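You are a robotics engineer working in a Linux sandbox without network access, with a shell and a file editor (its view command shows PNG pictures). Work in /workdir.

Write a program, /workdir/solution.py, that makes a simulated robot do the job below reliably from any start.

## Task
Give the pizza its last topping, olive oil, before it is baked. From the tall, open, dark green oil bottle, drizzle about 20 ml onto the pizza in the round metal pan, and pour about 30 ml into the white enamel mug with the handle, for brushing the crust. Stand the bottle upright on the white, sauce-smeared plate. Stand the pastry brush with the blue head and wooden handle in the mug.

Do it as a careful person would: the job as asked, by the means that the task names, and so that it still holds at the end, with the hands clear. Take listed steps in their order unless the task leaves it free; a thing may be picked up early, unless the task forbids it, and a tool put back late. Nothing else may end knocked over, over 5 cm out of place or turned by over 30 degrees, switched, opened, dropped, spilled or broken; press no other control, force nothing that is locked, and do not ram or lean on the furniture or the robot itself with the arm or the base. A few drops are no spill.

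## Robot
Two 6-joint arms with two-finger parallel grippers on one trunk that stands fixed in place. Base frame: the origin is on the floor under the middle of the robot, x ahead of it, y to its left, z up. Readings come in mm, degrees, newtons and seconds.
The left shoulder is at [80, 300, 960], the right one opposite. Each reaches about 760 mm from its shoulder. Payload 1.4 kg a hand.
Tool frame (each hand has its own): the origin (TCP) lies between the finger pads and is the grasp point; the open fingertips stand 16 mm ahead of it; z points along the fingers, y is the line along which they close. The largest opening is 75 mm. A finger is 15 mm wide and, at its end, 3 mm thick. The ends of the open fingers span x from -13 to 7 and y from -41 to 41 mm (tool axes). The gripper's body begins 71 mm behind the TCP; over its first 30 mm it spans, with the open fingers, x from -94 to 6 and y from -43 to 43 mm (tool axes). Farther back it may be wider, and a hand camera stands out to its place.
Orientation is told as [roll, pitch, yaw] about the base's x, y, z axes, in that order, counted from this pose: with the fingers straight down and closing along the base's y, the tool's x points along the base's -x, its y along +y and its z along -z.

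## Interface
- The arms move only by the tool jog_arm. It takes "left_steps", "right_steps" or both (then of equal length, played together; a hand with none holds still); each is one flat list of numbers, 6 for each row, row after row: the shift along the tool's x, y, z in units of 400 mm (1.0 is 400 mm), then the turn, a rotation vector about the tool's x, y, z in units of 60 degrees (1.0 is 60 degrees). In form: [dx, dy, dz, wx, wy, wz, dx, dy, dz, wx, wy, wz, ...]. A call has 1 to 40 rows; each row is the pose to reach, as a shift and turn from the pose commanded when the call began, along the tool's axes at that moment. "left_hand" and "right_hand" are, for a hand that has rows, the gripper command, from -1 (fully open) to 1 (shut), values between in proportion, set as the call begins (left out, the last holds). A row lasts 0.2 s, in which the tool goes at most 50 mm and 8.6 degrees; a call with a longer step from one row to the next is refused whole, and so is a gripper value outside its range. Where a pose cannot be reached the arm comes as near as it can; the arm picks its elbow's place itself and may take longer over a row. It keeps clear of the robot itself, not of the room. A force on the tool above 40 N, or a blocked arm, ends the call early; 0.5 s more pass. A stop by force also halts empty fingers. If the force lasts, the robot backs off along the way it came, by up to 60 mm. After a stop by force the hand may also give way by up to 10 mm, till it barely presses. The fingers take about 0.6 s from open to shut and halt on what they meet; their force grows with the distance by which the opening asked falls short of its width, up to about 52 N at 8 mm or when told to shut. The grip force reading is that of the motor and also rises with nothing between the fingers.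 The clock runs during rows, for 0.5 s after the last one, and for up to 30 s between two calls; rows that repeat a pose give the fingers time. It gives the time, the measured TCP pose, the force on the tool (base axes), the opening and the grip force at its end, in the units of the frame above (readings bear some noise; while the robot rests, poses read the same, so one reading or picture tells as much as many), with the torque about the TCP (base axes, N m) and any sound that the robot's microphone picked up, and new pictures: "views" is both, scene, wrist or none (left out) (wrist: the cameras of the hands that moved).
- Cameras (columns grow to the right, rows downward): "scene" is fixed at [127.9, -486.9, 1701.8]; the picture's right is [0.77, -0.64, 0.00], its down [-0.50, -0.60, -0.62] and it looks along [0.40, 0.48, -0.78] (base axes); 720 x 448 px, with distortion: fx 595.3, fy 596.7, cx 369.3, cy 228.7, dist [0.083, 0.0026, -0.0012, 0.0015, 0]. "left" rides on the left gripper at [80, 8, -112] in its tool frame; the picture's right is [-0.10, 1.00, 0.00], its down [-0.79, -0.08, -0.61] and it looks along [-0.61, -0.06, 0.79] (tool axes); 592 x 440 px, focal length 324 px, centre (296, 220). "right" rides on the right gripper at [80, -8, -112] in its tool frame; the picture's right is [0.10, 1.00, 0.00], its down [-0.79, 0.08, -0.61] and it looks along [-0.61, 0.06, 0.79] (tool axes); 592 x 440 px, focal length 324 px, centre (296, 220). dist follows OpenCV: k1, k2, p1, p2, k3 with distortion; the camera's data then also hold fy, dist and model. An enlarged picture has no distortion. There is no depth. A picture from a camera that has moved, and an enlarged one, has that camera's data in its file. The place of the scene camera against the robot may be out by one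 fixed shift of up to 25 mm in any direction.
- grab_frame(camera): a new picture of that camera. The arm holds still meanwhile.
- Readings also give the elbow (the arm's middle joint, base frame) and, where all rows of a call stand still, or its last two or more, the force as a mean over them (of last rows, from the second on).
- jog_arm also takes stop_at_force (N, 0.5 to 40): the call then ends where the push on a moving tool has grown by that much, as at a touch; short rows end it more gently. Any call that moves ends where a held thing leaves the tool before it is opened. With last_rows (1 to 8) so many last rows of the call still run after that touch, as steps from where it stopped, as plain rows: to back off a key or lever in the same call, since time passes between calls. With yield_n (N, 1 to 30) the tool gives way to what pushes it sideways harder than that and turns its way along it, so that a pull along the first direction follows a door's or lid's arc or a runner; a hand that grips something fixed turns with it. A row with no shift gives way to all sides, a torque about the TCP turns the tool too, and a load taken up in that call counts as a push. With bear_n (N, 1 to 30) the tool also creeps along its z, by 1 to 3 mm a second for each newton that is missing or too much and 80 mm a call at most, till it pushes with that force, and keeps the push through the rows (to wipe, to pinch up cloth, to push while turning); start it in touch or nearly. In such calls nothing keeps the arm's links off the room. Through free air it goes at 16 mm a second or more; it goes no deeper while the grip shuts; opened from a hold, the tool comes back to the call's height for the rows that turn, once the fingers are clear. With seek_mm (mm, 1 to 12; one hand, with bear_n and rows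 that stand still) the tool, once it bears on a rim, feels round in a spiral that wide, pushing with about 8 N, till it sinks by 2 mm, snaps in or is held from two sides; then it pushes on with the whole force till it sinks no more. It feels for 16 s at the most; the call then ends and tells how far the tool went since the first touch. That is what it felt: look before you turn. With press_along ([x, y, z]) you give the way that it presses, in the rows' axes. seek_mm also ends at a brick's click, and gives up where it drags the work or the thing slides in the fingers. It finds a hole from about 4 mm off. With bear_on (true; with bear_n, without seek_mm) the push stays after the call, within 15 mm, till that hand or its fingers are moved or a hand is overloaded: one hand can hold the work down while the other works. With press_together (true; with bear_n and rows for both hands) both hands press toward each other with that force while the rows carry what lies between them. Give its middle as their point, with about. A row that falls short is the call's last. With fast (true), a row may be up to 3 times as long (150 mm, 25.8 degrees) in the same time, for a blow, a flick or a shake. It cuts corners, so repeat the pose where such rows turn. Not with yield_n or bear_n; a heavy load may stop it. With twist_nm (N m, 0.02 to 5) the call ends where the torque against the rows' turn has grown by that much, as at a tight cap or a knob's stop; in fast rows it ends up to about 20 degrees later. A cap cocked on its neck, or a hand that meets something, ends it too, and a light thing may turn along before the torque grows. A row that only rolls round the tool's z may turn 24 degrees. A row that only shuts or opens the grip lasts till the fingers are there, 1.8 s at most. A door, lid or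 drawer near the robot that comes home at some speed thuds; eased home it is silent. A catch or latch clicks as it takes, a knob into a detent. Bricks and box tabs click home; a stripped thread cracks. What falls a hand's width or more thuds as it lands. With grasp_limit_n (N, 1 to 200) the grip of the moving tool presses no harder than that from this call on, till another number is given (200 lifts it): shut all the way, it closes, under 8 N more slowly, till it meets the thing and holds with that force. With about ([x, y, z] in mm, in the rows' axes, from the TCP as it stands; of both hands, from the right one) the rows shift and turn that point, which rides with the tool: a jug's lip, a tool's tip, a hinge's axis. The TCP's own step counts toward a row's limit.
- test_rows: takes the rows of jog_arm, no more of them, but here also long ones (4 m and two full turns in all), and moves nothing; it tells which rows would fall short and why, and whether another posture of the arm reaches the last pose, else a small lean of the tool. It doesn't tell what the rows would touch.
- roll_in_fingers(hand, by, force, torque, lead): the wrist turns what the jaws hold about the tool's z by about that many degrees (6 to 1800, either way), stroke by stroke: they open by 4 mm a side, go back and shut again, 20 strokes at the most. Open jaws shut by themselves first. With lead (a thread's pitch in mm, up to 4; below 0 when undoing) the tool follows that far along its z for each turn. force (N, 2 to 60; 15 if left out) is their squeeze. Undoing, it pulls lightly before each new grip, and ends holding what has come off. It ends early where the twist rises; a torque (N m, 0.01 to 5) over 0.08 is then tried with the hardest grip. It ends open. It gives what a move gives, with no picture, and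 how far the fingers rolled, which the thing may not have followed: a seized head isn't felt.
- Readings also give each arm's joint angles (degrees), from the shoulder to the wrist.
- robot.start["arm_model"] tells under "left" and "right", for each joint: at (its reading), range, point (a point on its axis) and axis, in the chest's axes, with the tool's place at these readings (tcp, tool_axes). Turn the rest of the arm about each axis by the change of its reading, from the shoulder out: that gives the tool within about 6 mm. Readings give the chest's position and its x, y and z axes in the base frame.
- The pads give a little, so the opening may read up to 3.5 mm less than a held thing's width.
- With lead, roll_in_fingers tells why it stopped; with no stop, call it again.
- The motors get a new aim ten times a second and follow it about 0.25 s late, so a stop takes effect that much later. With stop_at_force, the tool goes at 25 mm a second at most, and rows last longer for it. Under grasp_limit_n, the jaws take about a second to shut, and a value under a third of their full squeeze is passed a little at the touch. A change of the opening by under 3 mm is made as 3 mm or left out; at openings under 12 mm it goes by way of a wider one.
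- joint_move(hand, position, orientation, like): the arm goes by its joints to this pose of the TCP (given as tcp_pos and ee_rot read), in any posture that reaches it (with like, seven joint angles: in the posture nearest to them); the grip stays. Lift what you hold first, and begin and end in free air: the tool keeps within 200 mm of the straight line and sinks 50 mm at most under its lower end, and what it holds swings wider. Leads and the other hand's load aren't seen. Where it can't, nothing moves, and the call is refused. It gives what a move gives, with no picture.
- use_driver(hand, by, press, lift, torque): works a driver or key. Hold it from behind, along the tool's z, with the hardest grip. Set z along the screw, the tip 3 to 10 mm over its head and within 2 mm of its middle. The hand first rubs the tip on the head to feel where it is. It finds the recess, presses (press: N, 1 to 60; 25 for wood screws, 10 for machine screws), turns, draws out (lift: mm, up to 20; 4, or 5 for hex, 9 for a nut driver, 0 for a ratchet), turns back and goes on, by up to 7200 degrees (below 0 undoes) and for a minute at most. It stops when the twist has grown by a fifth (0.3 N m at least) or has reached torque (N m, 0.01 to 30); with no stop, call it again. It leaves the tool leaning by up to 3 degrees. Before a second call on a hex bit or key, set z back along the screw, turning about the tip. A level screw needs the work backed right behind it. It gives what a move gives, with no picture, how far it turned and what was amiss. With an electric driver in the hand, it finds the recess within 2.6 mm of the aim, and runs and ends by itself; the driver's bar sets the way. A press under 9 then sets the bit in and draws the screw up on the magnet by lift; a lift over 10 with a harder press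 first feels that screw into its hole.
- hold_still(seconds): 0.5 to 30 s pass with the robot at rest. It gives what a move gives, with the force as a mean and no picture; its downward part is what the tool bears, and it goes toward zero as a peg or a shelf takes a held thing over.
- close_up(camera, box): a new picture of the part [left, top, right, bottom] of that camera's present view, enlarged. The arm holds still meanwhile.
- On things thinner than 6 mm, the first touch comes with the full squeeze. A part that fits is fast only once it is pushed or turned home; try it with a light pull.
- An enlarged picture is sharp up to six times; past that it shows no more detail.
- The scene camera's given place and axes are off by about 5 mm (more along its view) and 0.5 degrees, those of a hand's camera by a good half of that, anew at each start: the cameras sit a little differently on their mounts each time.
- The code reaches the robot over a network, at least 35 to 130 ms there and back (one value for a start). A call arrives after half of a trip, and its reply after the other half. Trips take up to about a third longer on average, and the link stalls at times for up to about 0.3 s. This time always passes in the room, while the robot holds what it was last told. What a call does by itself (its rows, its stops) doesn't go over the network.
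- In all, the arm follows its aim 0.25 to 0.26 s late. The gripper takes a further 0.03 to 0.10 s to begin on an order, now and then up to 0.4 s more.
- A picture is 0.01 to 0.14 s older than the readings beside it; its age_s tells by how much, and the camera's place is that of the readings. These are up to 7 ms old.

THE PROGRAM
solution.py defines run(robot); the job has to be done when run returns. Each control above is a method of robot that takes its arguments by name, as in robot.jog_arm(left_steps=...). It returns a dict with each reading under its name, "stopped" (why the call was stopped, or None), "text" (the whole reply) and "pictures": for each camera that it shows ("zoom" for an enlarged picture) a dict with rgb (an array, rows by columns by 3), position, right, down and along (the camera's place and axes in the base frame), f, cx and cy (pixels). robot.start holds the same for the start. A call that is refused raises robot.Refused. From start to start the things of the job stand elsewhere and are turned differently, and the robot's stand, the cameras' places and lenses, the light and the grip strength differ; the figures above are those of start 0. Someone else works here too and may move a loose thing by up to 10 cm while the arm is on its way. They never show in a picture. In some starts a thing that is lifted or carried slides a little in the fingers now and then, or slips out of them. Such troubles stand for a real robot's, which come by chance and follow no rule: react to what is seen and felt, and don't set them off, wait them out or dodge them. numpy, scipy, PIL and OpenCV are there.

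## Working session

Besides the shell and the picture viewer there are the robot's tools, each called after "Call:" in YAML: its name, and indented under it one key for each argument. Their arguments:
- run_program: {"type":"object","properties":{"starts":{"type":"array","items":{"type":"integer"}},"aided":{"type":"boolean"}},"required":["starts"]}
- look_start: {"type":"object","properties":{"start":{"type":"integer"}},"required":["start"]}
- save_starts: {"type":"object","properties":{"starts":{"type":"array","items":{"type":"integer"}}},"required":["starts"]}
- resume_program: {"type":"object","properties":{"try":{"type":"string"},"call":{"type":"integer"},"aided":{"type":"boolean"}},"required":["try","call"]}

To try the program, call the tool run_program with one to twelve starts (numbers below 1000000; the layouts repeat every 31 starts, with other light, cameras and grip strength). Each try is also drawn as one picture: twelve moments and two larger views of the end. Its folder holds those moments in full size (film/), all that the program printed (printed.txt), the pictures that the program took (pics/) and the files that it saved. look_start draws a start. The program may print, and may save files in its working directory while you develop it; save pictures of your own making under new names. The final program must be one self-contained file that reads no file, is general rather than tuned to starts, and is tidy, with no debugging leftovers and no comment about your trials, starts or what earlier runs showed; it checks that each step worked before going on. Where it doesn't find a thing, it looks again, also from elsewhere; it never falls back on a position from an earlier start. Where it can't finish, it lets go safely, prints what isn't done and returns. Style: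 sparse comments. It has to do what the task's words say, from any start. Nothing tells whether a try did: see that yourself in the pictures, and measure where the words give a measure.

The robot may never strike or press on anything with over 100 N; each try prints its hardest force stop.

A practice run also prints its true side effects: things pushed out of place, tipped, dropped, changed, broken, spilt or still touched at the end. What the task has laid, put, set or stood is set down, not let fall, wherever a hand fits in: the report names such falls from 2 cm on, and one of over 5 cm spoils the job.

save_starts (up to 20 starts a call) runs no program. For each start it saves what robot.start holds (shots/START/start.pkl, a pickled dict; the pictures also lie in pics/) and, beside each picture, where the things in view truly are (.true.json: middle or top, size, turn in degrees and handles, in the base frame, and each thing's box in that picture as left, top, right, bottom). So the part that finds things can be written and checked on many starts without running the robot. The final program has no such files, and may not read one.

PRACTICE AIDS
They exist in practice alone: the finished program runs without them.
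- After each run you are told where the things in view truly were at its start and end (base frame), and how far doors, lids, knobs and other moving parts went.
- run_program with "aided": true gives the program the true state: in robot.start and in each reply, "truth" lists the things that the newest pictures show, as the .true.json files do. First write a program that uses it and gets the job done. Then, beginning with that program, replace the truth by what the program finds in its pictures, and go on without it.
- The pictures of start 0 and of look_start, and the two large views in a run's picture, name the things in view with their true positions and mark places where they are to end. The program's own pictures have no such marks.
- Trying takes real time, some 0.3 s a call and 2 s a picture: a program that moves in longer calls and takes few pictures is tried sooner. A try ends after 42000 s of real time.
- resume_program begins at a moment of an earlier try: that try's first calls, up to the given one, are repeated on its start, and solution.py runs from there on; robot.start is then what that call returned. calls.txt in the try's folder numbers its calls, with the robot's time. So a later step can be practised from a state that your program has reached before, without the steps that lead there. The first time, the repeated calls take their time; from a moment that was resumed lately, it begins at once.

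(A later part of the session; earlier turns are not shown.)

View /workdir/v/m0.png

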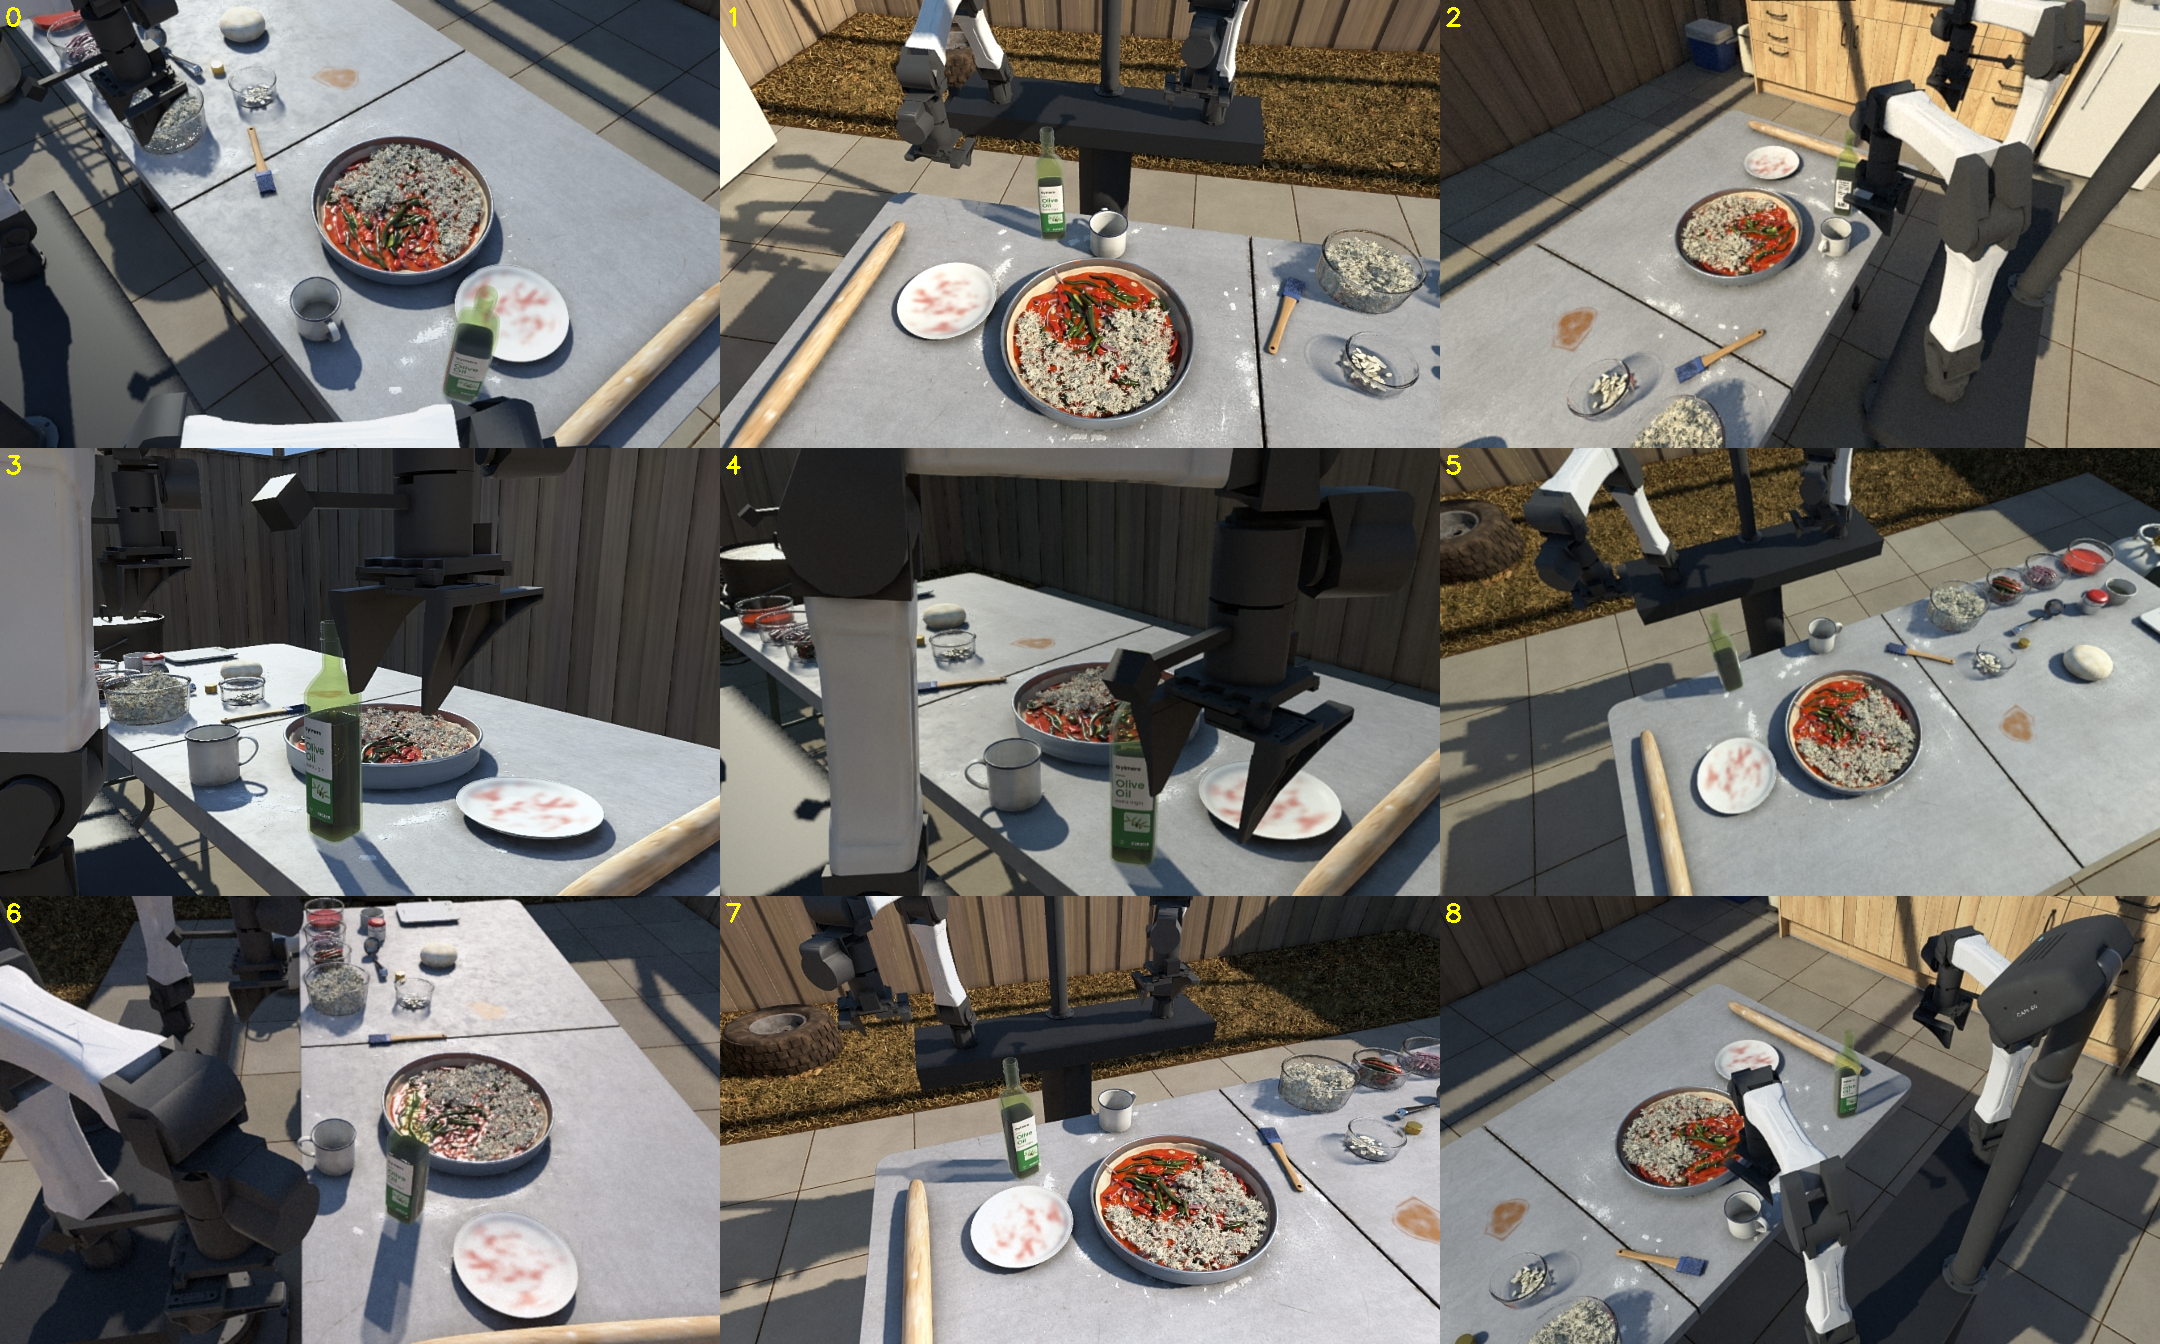

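View /workdir/v/m2.png

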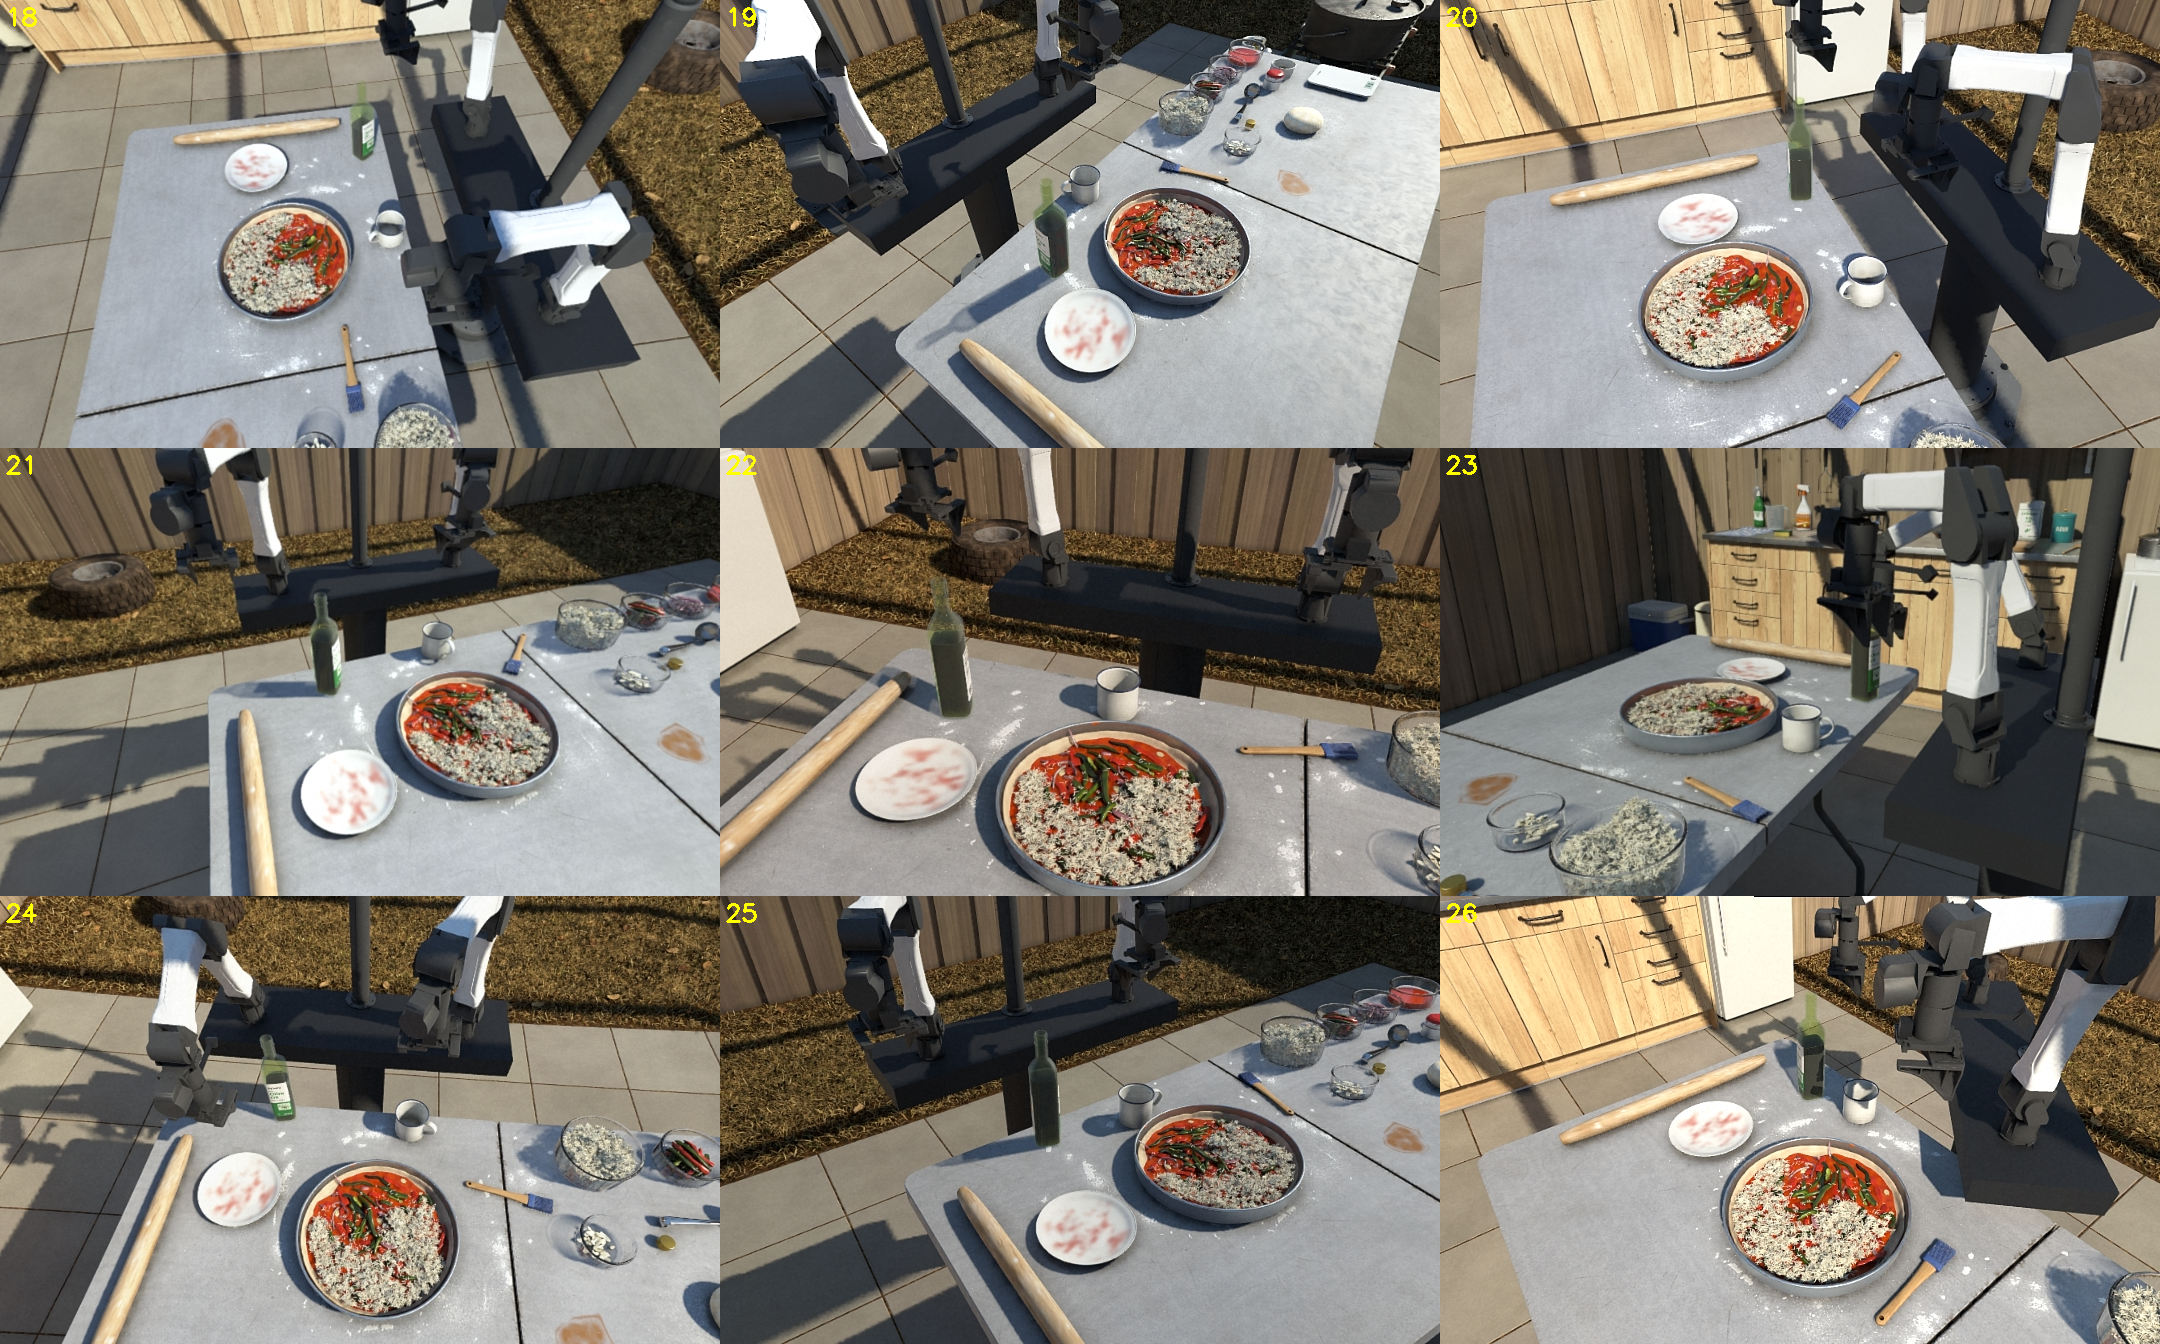

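View /workdir/v/m3.png

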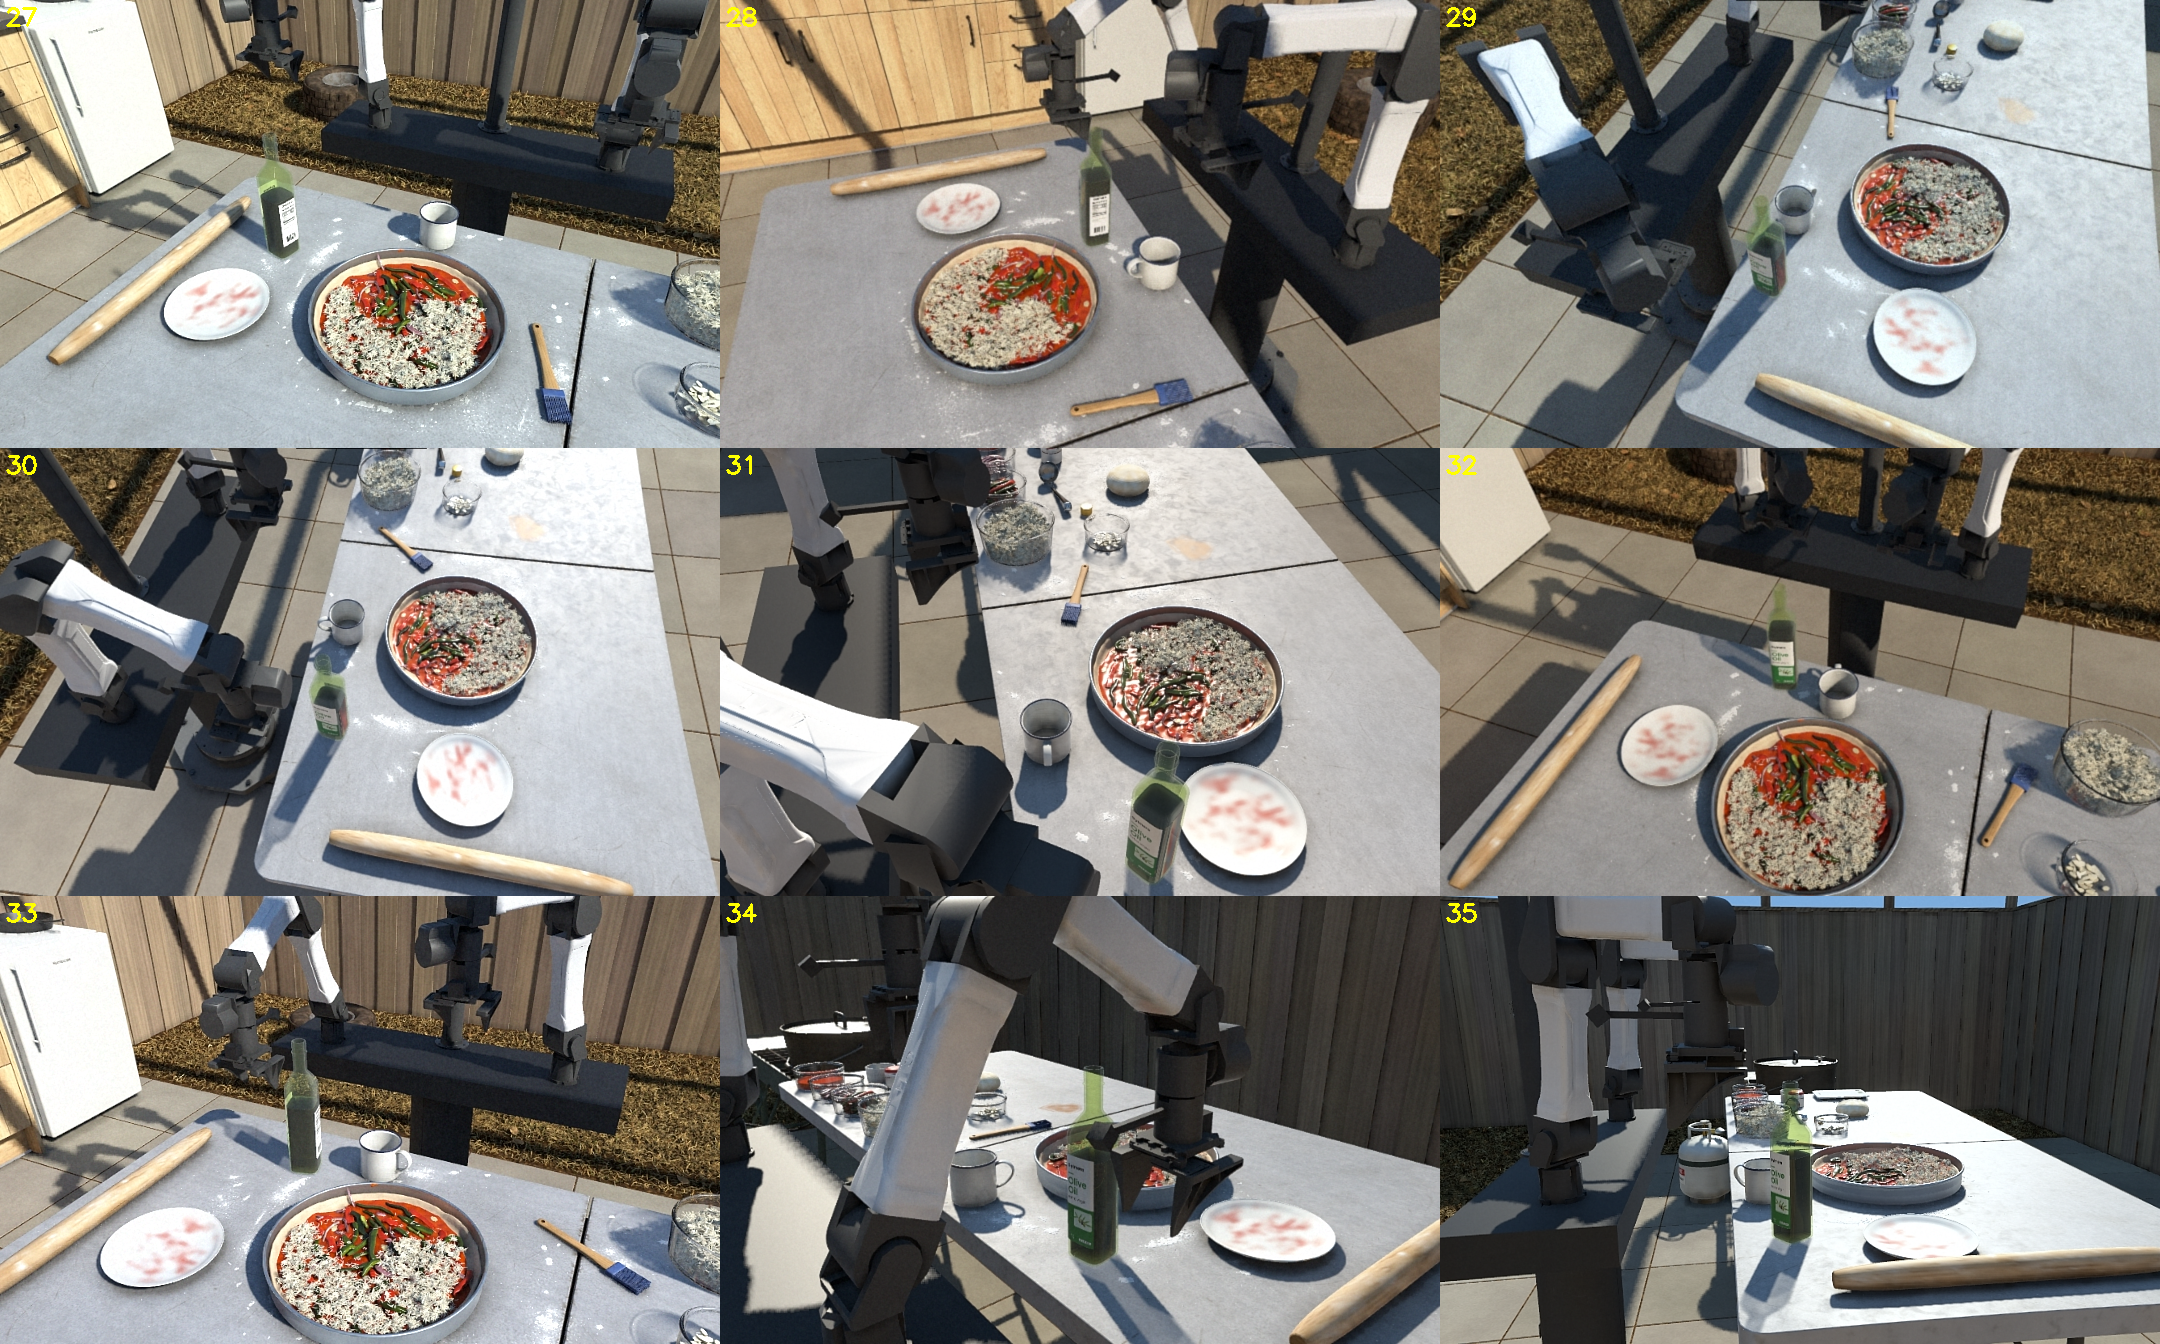

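```bash
cd /workdir; cat > t0.py <<'E'
import pickle,numpy as np
from scipy.spatial.transform import Rotation as Ro
np.set_printoptions(precision=2,suppress=True,linewidth=170)
for i in (0,1,9,26,39):
    s=pickle.load(open(f'shots/{i}/start.pkl','rb'))
    for h in ('left','right'):
        m=s['arm_model'][h]
        at=np.array(m['at']); P=np.array(m['point']); A=np.array(m['axis'])
        # zero pose: q=[0,0,0,90,0,90,0]
        q=np.array([0,0,0,90,0,90,0.])
        R=np.eye(3);t=np.zeros(3);out=[]
        for j in range(7):
            if j==2: continue
            out.append((R@P[j]+t,R@A[j]))
            r=Ro.from_rotvec(A[j]/np.linalg.norm(A[j])*np.radians(q[j]-at[j])).as_matrix()
            t=R@(P[j]-r@P[j])+t; R=R@r
        if i in(0,9):
            print(i,h,at)
            for o in out: print('   ',o[0],o[1])
        print('  tcp',R@m['tcp']+t,(R@np.array(m['tool_axes']).T).T.ravel())
    print(s['pictures']['scene']['f'],s['pictures']['scene']['dist'],s['pictures']['scene']['rgb'].shape,s['pictures']['left']['f'],s['pictures']['right']['f'],s['pictures']['left'].keys())
for i in range(40):
    s=pickle.load(open(f'shots/{i}/start.pkl','rb'))
    o=[]
    for h in ('left','right'):
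        R=Ro.from_euler('xyz',s[h+'_ee_rot'],degrees=True).as_matrix()@np.diag([-1,1,-1.])
        p=s['pictures'][h]
        o+=[R.T@(p['position']-s[h+'_tcp_pos']),R.T@p['along'],p['f'],p['rgb'].shape[:2]]
    if i%4==0:print(i,*o,s['pictures']['scene']['f'],s['pictures']['scene']['rgb'].shape[:2])
E
python3 t0.py
```

```text
0 left [-0.11  4.85  0.   88.04 87.47 90.32 -0.43]
    [ 60.  300.  -40.9] [ 0.  0. -1.]
    [ 80.   299.96  -0.  ] [-0.  1.  0.]
    [ 79.98 300.02 264.04] [-0.  1.  0.]
    [325.07 299.94 323.98] [-0.  1.  0.]
    [399.02 299.97 363.44] [0. 0. 1.]
    [434.37 300.05 323.96] [-1. -0.  0.]
  tcp [565.35 299.99 279.89] [-0. -0. -1. -0.  1. -0.  1.  0. -0.]
0 right [-36.05   4.79   0.    88.24  86.66  90.49 -35.81]
    [  60.  -300.   -40.9] [0. 0. 1.]
    [  79.98 -299.93    0.  ] [-0.  1.  0.]
    [  79.98 -299.96  264.02] [-0.  1. -0.]
    [ 325.04 -299.99  323.96] [-0.  1.  0.]
    [ 399.05 -299.98  363.5 ] [-0. -0. -1.]
    [ 434.34 -299.99  323.96] [ 1. -0.  0.]
  tcp [ 565.28 -299.94  279.96] [ 0.  0. -1.  0.  1.  0.  1. -0.  0.]
595.3 [ 0.08  0.   -0.    0.    0.  ] (448, 720, 3) 324.4 324.4 dict_keys(['position', 'right', 'down', 'along', 'f', 'cx', 'cy', 'age_s', 'rgb'])
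  tcp [565.2  300.02 279.96] [-0. -0. -1. -0.  1. -0.  1.  0. -0.]
  tcp [ 565.36 -299.94  279.96] [ 0. -0. -1. -0.  1. -0.  1.  0.  0.]
496.8 [ 0.08  0.   -0.    0.    0.  ] (448, 720, 3) 324.4 324.4 dict_keys(['position', 'right', 'down', 'along', 'f', 'cx', 'cy', 'age_s', 'rgb'])
9 left [40.57 10.38  0.   81.6  87.45 90.23 40.35]
    [ 60.  300.  -40.9] [ 0.  0. -1.]
    [ 80.   300.01   0.  ] [-0.  1.  0.]
    [ 80.01 299.94 264.02] [-0.  1. -0.]
    [324.98 300.03 324.02] [-0.  1.  0.]
    [398.97 300.03 363.57] [-0. -0.  1.]
    [434.28 300.03 324.01] [-1. -0. -0.]
  tcp [565.34 300.02 280.08] [ 0.  0. -1. -0.  1.  0.  1.  0.  0.]
9 right [-0.06 52.51  0.   53.04 74.78 90.22 -0.1 ]
    [  60.  -300.   -40.9] [0. 0. 1.]
    [  80.   -299.98    0.  ] [0. 1. 0.]
    [  80.   -299.95  264.04] [0. 1. 0.]
    [ 324.99 -299.98  324.01] [ 0.  1. -0.]
    [ 398.96 -300.05  363.53] [-0.  0. -1.]
    [ 434.29 -300.06  324.04] [ 1. -0. -0.]
  tcp [ 565.25 -300.03  279.99] [-0.  0. -1.  0.  1. -0.  1. -0. -0.]
445.0 [ 0.08  0.   -0.    0.    0.  ] (448, 720, 3) 324.4 324.4 dict_keys(['position', 'right', 'down', 'along', 'f', 'cx', 'cy', 'age_s', 'rgb'])
  tcp [565.27 299.95 280.  ] [-0. -0. -1. -0.  1. -0.  1. -0. -0.]
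  tcp [ 565.3  -299.91  279.97] [-0.  0. -1. -0.  1. -0.  1.  0. -0.]
455.5 [ 0.08  0.   -0.    0.    0.  ] (448, 720, 3) 324.4 324.4 dict_keys(['position', 'right', 'down', 'along', 'f', 'cx', 'cy', 'age_s', 'rgb'])
  tcp [565.3  299.94 279.98] [ 0.  0. -1.  0.  1.  0.  1. -0.  0.]
  tcp [ 565.28 -300.03  279.96] [-0.  0. -1.  0.  1.  0.  1. -0. -0.]
513.3 [ 0.08  0.   -0.    0.    0.  ] (448, 720, 3) 324.4 324.4 dict_keys(['position', 'right', 'down', 'along', 'f', 'cx', 'cy', 'age_s', 'rgb'])
0 [  81.02    8.56 -111.09] [-0.61 -0.06  0.79] 324.4 (440, 592) [  80.07   -8.85 -112.01] [-0.61  0.06  0.79] 324.4 (440, 592) 595.3 (448, 720)
4 [  80.55    6.98 -111.12] [-0.61 -0.06  0.79] 324.4 (440, 592) [  78.79   -7.21 -112.57] [-0.61  0.06  0.79] 324.4 (440, 592) 595.3 (448, 720)
8 [  79.9     8.67 -111.16] [-0.61 -0.06  0.79] 324.4 (440, 592) [  80.67   -8.36 -112.08] [-0.61  0.06  0.79] 324.4 (440, 592) 548.0 (448, 720)
12 [  80.62    8.25 -111.11] [-0.61 -0.06  0.79] 324.4 (440, 592) [  80.37   -8.79 -112.17] [-0.61  0.06  0.79] 324.4 (440, 592) 584.4 (448, 720)
16 [  79.9     8.39 -111.24] [-0.61 -0.06  0.79] 324.4 (440, 592) [  80.48   -8.11 -112.03] [-0.61  0.06  0.79] 324.4 (440, 592) 411.6 (448, 720)
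20 [  79.92    7.25 -111.21] [-0.61 -0.06  0.79] 324.4 (440, 592) [  79.59   -7.11 -112.35] [-0.61  0.06  0.79] 324.4 (440, 592) 595.3 (448, 720)
24 [  79.42    7.39 -111.01] [-0.61 -0.06  0.79] 324.4 (440, 592) [  79.81   -6.99 -112.18] [-0.61  0.06  0.79] 324.4 (440, 592) 434.5 (448, 720)
28 [  79.91    7.01 -111.46] [-0.61 -0.06  0.79] 324.4 (440, 592) [  79.71   -6.91 -111.92] [-0.61  0.06  0.79] 324.4 (440, 592) 511.5 (448, 720)
32 [  80.61    7.54 -111.18] [-0.61 -0.06  0.79] 324.4 (440, 592) [  79.39   -7.79 -112.27] [-0.61  0.06  0.79] 324.4 (440, 592) 510.8 (448, 720)
36 [  80.45    8.61 -111.17] [-0.61 -0.06  0.79] 324.4 (440, 592) [  80.23   -8.51 -112.16] [-0.61  0.06  0.79] 324.4 (440, 592) 525.7 (448, 720)
```

```bash
mkdir -p /workdir/src; cd /workdir; cat > src/kin.py <<'E'
import math

import cv2
import numpy as np
from scipy.optimize import least_squares
from scipy.spatial.transform import Rotation

UP = np.array([0.0, 0.0, 1.0])
SIDE = {"left": -1.0, "right": 1.0}
LIMITS = np.array([[-148, 173], [-88, 118], [2, 175], [-88, 88], [2, 178], [-118, 118]], float)
UPPER, FORE, WRIST = 264.0, (245.0, 60.0), 74.0
HAND = np.array([44.0, 0.0, 166.3])
FLANGE = np.array([[0.0, 0.0, 1.0], [0.0, 1.0, 0.0], [-1.0, 0.0, 0.0]])
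DOWN = np.diag([-1.0, 1.0, -1.0])


def rot(axis, deg):
    axis = np.asarray(axis, float)
    return cv2.Rodrigues(axis / np.linalg.norm(axis) * math.radians(deg))[0]


def rx(deg):
    c, s = math.cos(math.radians(deg)), math.sin(math.radians(deg))
    return np.array([[1, 0, 0], [0, c, -s], [0, s, c]])


def ry(deg):
    c, s = math.cos(math.radians(deg)), math.sin(math.radians(deg))
    return np.array([[c, 0, s], [0, 1, 0], [-s, 0, c]])


def rz(deg):
    c, s = math.cos(math.radians(deg)), math.sin(math.radians(deg))
    return np.array([[c, -s, 0], [s, c, 0], [0, 0, 1]])


def pose(R, p):
    T = np.eye(4)
    T[:3, :3], T[:3, 3] = R, p
    return T


def inv(T):
    return pose(T[:3, :3].T, -T[:3, :3].T @ T[:3, 3])


def apply(T, pts):
    return np.asarray(pts, float) @ T[:3, :3].T + T[:3, 3]


def rotvec(R):
    return Rotation.from_matrix(R).as_rotvec(degrees=True)


def turned(vec):
    return Rotation.from_rotvec(vec, degrees=True).as_matrix()


def wrap(deg):
    return (deg + 180.0) % 360.0 - 180.0


def chain(hand, q):
    """The tool's pose and the points shoulder, elbow, wrist, wrist's middle."""
    s = SIDE[hand]
    R = rz(s * q[0])
    shoulder = np.array([60.0, -300.0 * s, 960.0]) + 20.0 * R[:, 0]
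    elbow = shoulder + UPPER * (R @ ry(q[1]))[:, 2]
    wrist = elbow + R @ ry(q[1] + q[2] - 90) @ [FORE[0], 0.0, FORE[1]]
    R = R @ ry(q[1] + q[2] - 90 + q[3])
    middle = wrist + WRIST * R[:, 0]
    R = R @ rz(s * (90 - q[4])) @ rx(s * q[5]) @ FLANGE
    return pose(R, middle + R @ HAND), np.array([shoulder, elbow, wrist, middle])


def fk(hand, q):
    return chain(hand, q)[0]


def ik(hand, T):
    """Joint angles for a tool pose and their least distance from a limit, or (None, -99)."""
    s = SIDE[hand]
    R = T[:3, :3]
    w = T[:3, 3] - R @ HAND - [60.0, -300.0 * s, 960.0]
    yaw = math.degrees(math.atan2(w[1], w[0]))
    z = rz(-yaw) @ R[:, 2]
    pitch = math.atan2(-z[2], z[0])
    if pitch < -math.pi / 2:
        pitch += 2 * math.pi
    swing = math.degrees(math.asin(min(1.0, max(-1.0, z[1]))))
    r = math.hypot(w[0], w[1]) - 20.0 - WRIST * math.cos(pitch)
    h = w[2] + WRIST * math.sin(pitch)
    d, fore = math.hypot(r, h), math.hypot(*FORE)
    if not 30.0 < d < UPPER + fore:
        return None, -99.0
    lean = math.degrees(math.atan2(r, h) - math.acos((UPPER**2 + d * d - fore**2) / (2 * UPPER * d)))
    inner = math.degrees(math.acos((UPPER**2 + fore**2 - d * d) / (2 * UPPER * fore)))
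    bend = 180.0 - inner + math.degrees(math.atan2(FORE[1], FORE[0]))
    pitch = math.degrees(pitch)
    M = (rz(yaw) @ ry(pitch) @ rz(swing)).T @ R @ FLANGE.T
    roll = math.degrees(math.atan2(M[2, 1], M[1, 1]))
    q = np.array([s * yaw, lean, bend, pitch - (lean + bend - 90), 90 - s * swing, s * roll])
    room = min((q - LIMITS[:, 0]).min(), (LIMITS[:, 1] - q).min(), 180.0 - inner)
    return q, room
E
cat > t1.py <<'E'
import pickle,json,sys
sys.path.insert(0,'src')
from kin import *
np.set_printoptions(precision=1,suppress=True,linewidth=170)
def truth(i):
    th={}
    for c in ('left','right','scene'):
        for t in json.load(open(f'shots/{i}/pics/000_{c}.true.json'))['things']: th[t['name']]=t
    return th
if __name__=='__main__':
  for i in (0,9):
    s=pickle.load(open(f'shots/{i}/start.pkl','rb'))
    for h in SIDE:
        q=np.delete(s[h+'_joint angles'],2)
        T=fk(h,q); print(h,q,T[:3,3],s[h+'_tcp_pos'],ik(h,T),Rotation.from_matrix(T[:3,:3]@DOWN).as_euler('xyz',degrees=True),s[h+'_ee_rot'])
  for al in (10,20,30):
   print('alpha',al)
   for i in range(31):
    th=truth(i);b=th['olive oil bottle'];pl=th['side plate']['centre']
    o=''
    for h in ('right','left'):
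        best=[]
        for k in range(4):
            az=wrap(b['yaw']+90*k)
            R=rz(az)@ry(al)@FLANGE
            p=np.array([*b['centre'][:2],740+120.])
            m=min(ik(h,pose(R,p-d*(rz(az)[:,0])))[1] for d in (0,30,60))
            if m>0: best.append((int(az),int(m)))
        mp=max(ik(h,pose(rz(a)@ry(al)@FLANGE,[pl[0],pl[1],870]))[1] for a in range(-90,91,5))
        o+=f' | {h} {best} pl {mp:.0f}'
    print(i,b['centre'][:2],o)
E
python3 t1.py | grep -v "^$" | awk 'NR<=4 || (NR>=37 && NR<=68)'
```

```text
left [-0.1  4.9 88.  87.5 90.3 -0.4] [ 304.6  301.6 1030.6] [304.6, 301.6, 1030.6] (array([-0.1,  4.9, 88. , 87.5, 90.3, -0.4]), np.float64(0.4999999999999858)) [ 0.3  0.4 -0.3] [0.3, 0.4, -0.3]
right [-36.    4.8  88.2  86.7  90.5 -35.8] [ 250.7 -472.2 1029.9] [250.6, -472.2, 1029.9] (array([-36. ,   4.8,  88.2,  86.7,  90.5, -35.8]), np.float64(1.299999999999912)) [-0.6  0.  -0.2] [-0.6, 0.0, -0.2]
left [40.6 10.4 81.6 87.4 90.2 40.3] [ 257.2   94.3 1030.3] [257.2, 94.7, 1030.5] (array([40.6, 10.4, 81.6, 87.4, 90.2, 40.3]), np.float64(0.5999999999999659)) [-0.2 -0.6 -0.3] [-0.2, -0.6, -0.2]
right [-0.1 52.5 53.  74.8 90.2 -0.1] [ 496.3 -301.4  873. ] [496.0, -301.0, 872.8] (array([-0.1, 52.5, 53. , 74.8, 90.2, -0.1]), np.float64(13.20000000000006)) [-0.2  0.3  0. ] [-0.2, 0.3, 0.0]
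alpha 20
0 [521.0, -288.0]  | right [(-53, 20), (37, 36)] pl 62 | left [] pl -99
1 [457.0, -52.0]  | right [(106, 2), (16, 25)] pl 65 | left [(-74, 42), (16, 20)] pl -99
2 [477.0, -150.0]  | right [(15, 16)] pl -99 | left [(15, 19), (-75, 50)] pl -99
3 [436.0, -146.0]  | right [(9, 10)] pl 62 | left [(-81, 46), (9, 20)] pl -99
4 [435.0, -247.0]  | right [(-53, 18), (37, 14)] pl 59 | left [(-53, 52)] pl -99
5 [448.0, -247.0]  | right [(2, 4)] pl 61 | left [(-88, 45)] pl -99
6 [521.0, -189.0]  | right [(-41, 20), (49, 36)] pl 62 | left [(-41, 54)] pl -99
7 [482.0, -229.0]  | right [(17, 13)] pl 58 | left [(-73, 53)] pl -99
8 [476.0, -310.0]  | right [(-32, 22), (58, 18)] pl -99 | left [] pl -99
9 [385.0, -208.0]  | right [(-23, 18), (67, 18)] pl 55 | left [(-113, 23), (-23, 42)] pl -99
10 [435.0, -207.0]  | right [(-37, 19), (53, 25)] pl 57 | left [(-37, 51)] pl -99
11 [531.0, -195.0]  | right [(-7, 30), (83, 13)] pl 65 | left [(-7, 31)] pl -99
12 [419.0, -288.0]  | right [(57, 18), (-33, 16)] pl 53 | left [(-33, 44)] pl -99
13 [525.0, -235.0]  | right [(22, 24)] pl 12 | left [(-68, 37)] pl -99
14 [510.0, -302.0]  | right [(-63, 18), (27, 27)] pl 65 | left [] pl -99
15 [406.0, -229.0]  | right [(76, 3), (-14, 6)] pl 65 | left [(-104, 30), (-14, 34)] pl -99
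16 [484.0, -151.0]  | right [(12, 18)] pl 63 | left [(12, 21), (-78, 46)] pl -99
17 [523.0, -250.0]  | right [(-6, 23)] pl 58 | left [] pl -99
18 [410.0, -369.0]  | right [(-55, 21), (35, 20)] pl 44 | left [] pl -99
19 [489.0, -184.0]  | right [(-11, 25), (79, 18)] pl 60 | left [(-11, 40), (-101, 26)] pl -99
20 [402.0, -282.0]  | right [(-16, 0)] pl 62 | left [(-106, 22), (-16, 29)] pl -99
21 [428.0, -235.0]  | right [(-34, 22), (56, 21)] pl 48 | left [(-34, 57)] pl -99
22 [474.0, -363.0]  | right [(19, 21), (-71, 18)] pl 61 | left [] pl -99
23 [446.0, -203.0]  | right [(-14, 17), (76, 18)] pl -99 | left [(-104, 26), (-14, 39)] pl -99
24 [308.0, -178.0]  | right [] pl 49 | left [(-78, 39)] pl 29
25 [396.0, -160.0]  | right [(-21, 22), (69, 20)] pl 64 | left [(-111, 21), (-21, 43)] pl -99
26 [507.0, 62.0]  | right [(26, 43)] pl -99 | left [(-64, 37), (26, 21)] pl 63
27 [539.0, -331.0]  | right [(-16, 26)] pl 53 | left [] pl -99
28 [456.0, -36.0]  | right [(-2, 36), (88, 20)] pl 57 | left [(-2, 35), (-92, 23)] pl -99
29 [365.0, -254.0]  | right [] pl 64 | left [(-7, 24), (-97, 42)] pl -99
30 [479.0, -221.0]  | right [(-8, 17), (82, 2)] pl 39 | left [(-8, 35), (-98, 27)] pl -99
```

```bash
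cd /workdir; cat > src/x1.py <<'E'
import pickle,time
np.set_printoptions(precision=1,suppress=True,linewidth=170)
def rd(r,h): return pose(Rotation.from_euler('xyz',r[h+'_ee_rot'],degrees=True).as_matrix()@DOWN,r[h+'_tcp_pos'])
def jm(robot,h,T):
    q,m=ik(h,T)
    if q is None or m<0:
        print('no ik',h,T[:3,3],q,m); return None
    r=robot.joint_move(hand=h,position=list(T[:3,3]),orientation=list(Rotation.from_matrix(T[:3,:3]@DOWN).as_euler('xyz',degrees=True)),like=list(np.insert(q,2,0)))
    M=rd(r,h)
    print('jm',h,r['clock'],'q',q,'dq',np.delete(r[h+'_joint angles'],2)-q,'dp',M[:3,3]-T[:3,3],'dr',rotvec(M[:3,:3]@T[:3,:3].T),'F',r[h+'_ft_force'],r['stopped'])
    return r
def run(robot):
    print([a for a in dir(robot) if not a.startswith('_')])
    print(robot.start.keys())
    th={t['name']:t for t in robot.start['truth']} if isinstance(robot.start['truth'],list) else robot.start['truth']
    print(th.get('olive oil bottle'))
    r=jm(robot,'left',pose(rz(-30)@ry(70)@FLANGE,[400,200,1100])); print(r['text'])
    r=robot.grab_frame(camera='left'); print(r.keys(), r['text'])
    r=jm(robot,'right',pose(rz(20)@ry(70)@FLANGE,[380,-300,1120]))
    r=robot.grab_frame(camera='right')
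    r=jm(robot,'left',pose(rz(-60)@ry(75)@FLANGE,[450,100,1000]))
    r=robot.grab_frame(camera='left')
    r=jm(robot,'left',pose(rz(-80)@ry(30)@FLANGE,[470,-20,900]))
    r=robot.grab_frame(camera='left')
    r=robot.close_up(camera='left',box=[196,20,396,320]); print(r['text'],{k:(v if k!='rgb' else v.shape) for k,v in r['pictures']['zoom'].items()})
    r=robot.close_up(camera='scene',box=[430,280,530,410]); print(r['text'],{k:(v if k!='rgb' else v.shape) for k,v in r['pictures']['zoom'].items()})
    r=robot.close_up(camera='scene',box=[270,270,370,350]); print(r['text'],{k:(v if k!='rgb' else v.shape) for k,v in r['pictures']['zoom'].items()})
    r=robot.close_up(camera='scene',box=[210,120,320,200])
    r=robot.close_up(camera='scene',box=[0,0,720,448]); print(r['text'],{k:(v if k!='rgb' else v.shape) for k,v in r['pictures']['zoom'].items()})
    r=robot.jog_arm(left_steps=[0,0,-0.1,0,0,0],views='wrist'); print(r['text'],r.keys())
    r=robot.hold_still(seconds=1); print(r['text'])
    r=robot.test_rows(left_steps=[0,0,0.5,0,0,0,0,0,1.5,0,0,0]); print(r)
E
cat src/kin.py src/x1.py > solution.py
```

```text
(no output)
```

Call:
run_program:
  starts: [0]
  aided: true

```text
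start 0: the program ran to its end; ended at 8 s after 15 calls; force stops 0; side effects: none; picture: runs/003_start0/film.png
truly, at the start (base frame, mm): olive oil bottle middle [521.0, -288.0, 884.0], turned -53.0 degrees; pizza pan middle [691.0, 57.0, 763.0], turned 90.0 degrees; enamel mug middle [405.0, -54.0, 780.0], turned -98.0 degrees; side plate middle [682.0, -250.0, 750.0], turned -179.0 degrees; pastry brush middle [547.0, 371.0, 746.0], turned -113.0 degrees; mug top [407.0, -39.0, 744.0], turned -98.0 degrees; large glass bowl middle [440.0, 580.0, 779.0], turned 90.0 degrees; garlic slice middle [546.0, 111.0, 755.0], turned 90.0 degrees; green pepper strip middle [596.0, 165.0, 761.0], turned 90.0 degrees; red pepper strip middle [587.0, 139.0, 756.0], turned 90.0 degrees; red pepper strip middle [557.0, 92.0, 756.0], turned 90.0 degrees; green pepper strip middle [580.0, 86.0, 759.0], turned 90.0 degrees; green pepper strip middle [553.0, 46.0, 757.0], turned 90.0 degrees
truly, at the end (base frame, mm): olive oil bottle middle [521.0, -288.0, 884.0], turned -53.0 degrees; pizza pan middle [691.0, 57.0, 763.0], turned 90.0 degrees; enamel mug middle [405.0, -54.0, 780.0], turned -98.0 degrees; side plate middle [682.0, -250.0, 750.0], turned -179.0 degrees; pastry brush middle [547.0, 371.0, 746.0], turned -113.0 degrees; mug top [407.0, -39.0, 744.0], turned -98.0 degrees; green pepper strip middle [553.0, 46.0, 757.0], turned 90.0 degrees; green pepper strip middle [566.0, 2.0, 757.0], turned 90.0 degrees; onion sliver middle [576.0, 18.0, 755.0], turned 90.0 degrees; red pepper strip middle [557.0, 92.0, 756.0], turned 90.0 degrees; garlic slice middle [546.0, 111.0, 755.0], turned 90.0 degrees; red pepper strip middle [589.0, 43.0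, 757.0], turned 90.0 degrees; green pepper strip middle [601.0, 16.0, 757.0], turned 90.0 degrees; green pepper strip middle [580.0, 86.0, 759.0], turned 90.0 degrees; green pepper strip middle [616.0, 4.0, 762.0], turned 73.0 degrees; red pepper strip middle [604.0, -36.0, 756.0], turned 90.0 degrees
from here)', 'left hand would fall short': 'row 2 (row 2: the arm is stretched; short by 308.0 mm and 0.0 degrees; no clear posture reaches the last pose from here)', 'truth': [{'name': 'olive oil bottle', 'centre': [521.0, -288.0, 884.0], 'size': [62.0, 62.0, 288.0], 'yaw': -53.0, 'tilt': 0, 'foot_top_z': [740.0, 1028.0]}, {'name': 'pizza pan', 'centre': [691.0, 57.0, 763.0], 'size': [362.0, 362.0, 46.0], 'yaw': 90.0, 'tilt': 0, 'foot_top_z': [740.0, 786.0]}, {'name': 'enamel mug', 'centre': [405.0, -54.0, 780.0], 'size': [118.0, 86.0, 80.0], 'yaw': -98.0, 'tilt': 0, 'foot_top_z': [740.0, 820.0], 'handles': [[397.0, -110.0, 791.0]]}, {'name': 'side plate', 'centre': [682.0, -250.0, 750.0], 'size': [200.0, 197.0, 20.0], 'yaw': -179.0, 'tilt': 0, 'foot_top_z': [740.0, 760.0]}, {'name': 'pastry brush', 'centre': [547.0, 371.0, 746.0], 'size': [206.0, 36.0, 11.0], 'yaw': -113.0, 'tilt': 0, 'foot_top_z': [740.0, 751.0], 'handles': [[562.0, 407.0, 745.0]]}, {'name': 'mug', 'top': [407.0, -39.0, 744.0], 'size': [57.0, 57.0], 'yaw': -98.0}, {'name': 'green pepper strip', 'centre': [553.0, 46.0, 757.0], 'size': [69.0, 32.0, 6.0], 'yaw': 90.0, 'tilt': 0, 'foot_top_z': [754.0, 760.0]}, {'name': 'green pepper strip', 'centre': [566.0, 2.0, 757.0], 'size': [79.0, 16.0, 7.0], 'yaw': 90.0, 'tilt': 0, 'foot_top_z': [754.0, 761.0]}, {'name': 'onion sliver', 'centre': [576.0, 18.0, 755.0], 'size': [18.0, 8.0, 3.0], 'yaw': 90.0, 'tilt': 0, 'foot_top_z': [754.0, 757.0]}, {'name': 'red pepper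 strip', 'centre': [557.0, 92.0, 756.0], 'size': [63.0, 39.0, 4.0], 'yaw': 90.0, 'tilt': 0, 'foot_top_z': [754.0, 758.0]}, {'name': 'garlic slice', 'centre': [546.0, 111.0, 755.0], 'size': [17.0, 15.0, 2.0], 'yaw': 90.0, 'tilt': 0, 'foot_top_z': [754.0, 756.0]}, {'name': 'red pepper strip', 'centre': [589.0, 43.0, 757.0], 'size': [29.0, 21.0, 6.0], 'yaw': 90.0, 'tilt': 0, 'foot_top_z': [754.0, 760.0]}, {'name': 'green pepper strip', 'centre': [601.0, 16.0, 757.0], 'size': [68.0, 44.0, 6.0], 'yaw': 90.0, 'tilt': 0, 'foot_top_z': [754.0, 760.0]}, {'name': 'green pepper strip', 'centre': [580.0, 86.0, 759.0], 'size': [78.0, 33.0, 11.0], 'yaw': 90.0, 'tilt': 0, 'foot_top_z': [754.0, 765.0]}, {'name': 'green pepper strip', 'centre': [616.0, 4.0, 762.0], 'size': [30.0, 28.0, 8.0], 'yaw': 73.0, 'tilt': 44, 'foot_top_z': [745.0, 778.0]}, {'name': 'red pepper strip', 'centre': [604.0, -36.0, 756.0], 'size': [39.0, 48.0, 5.0], 'yaw': 90.0, 'tilt': 0, 'foot_top_z': [754.0, 759.0]}], 'pictures': {}}
```

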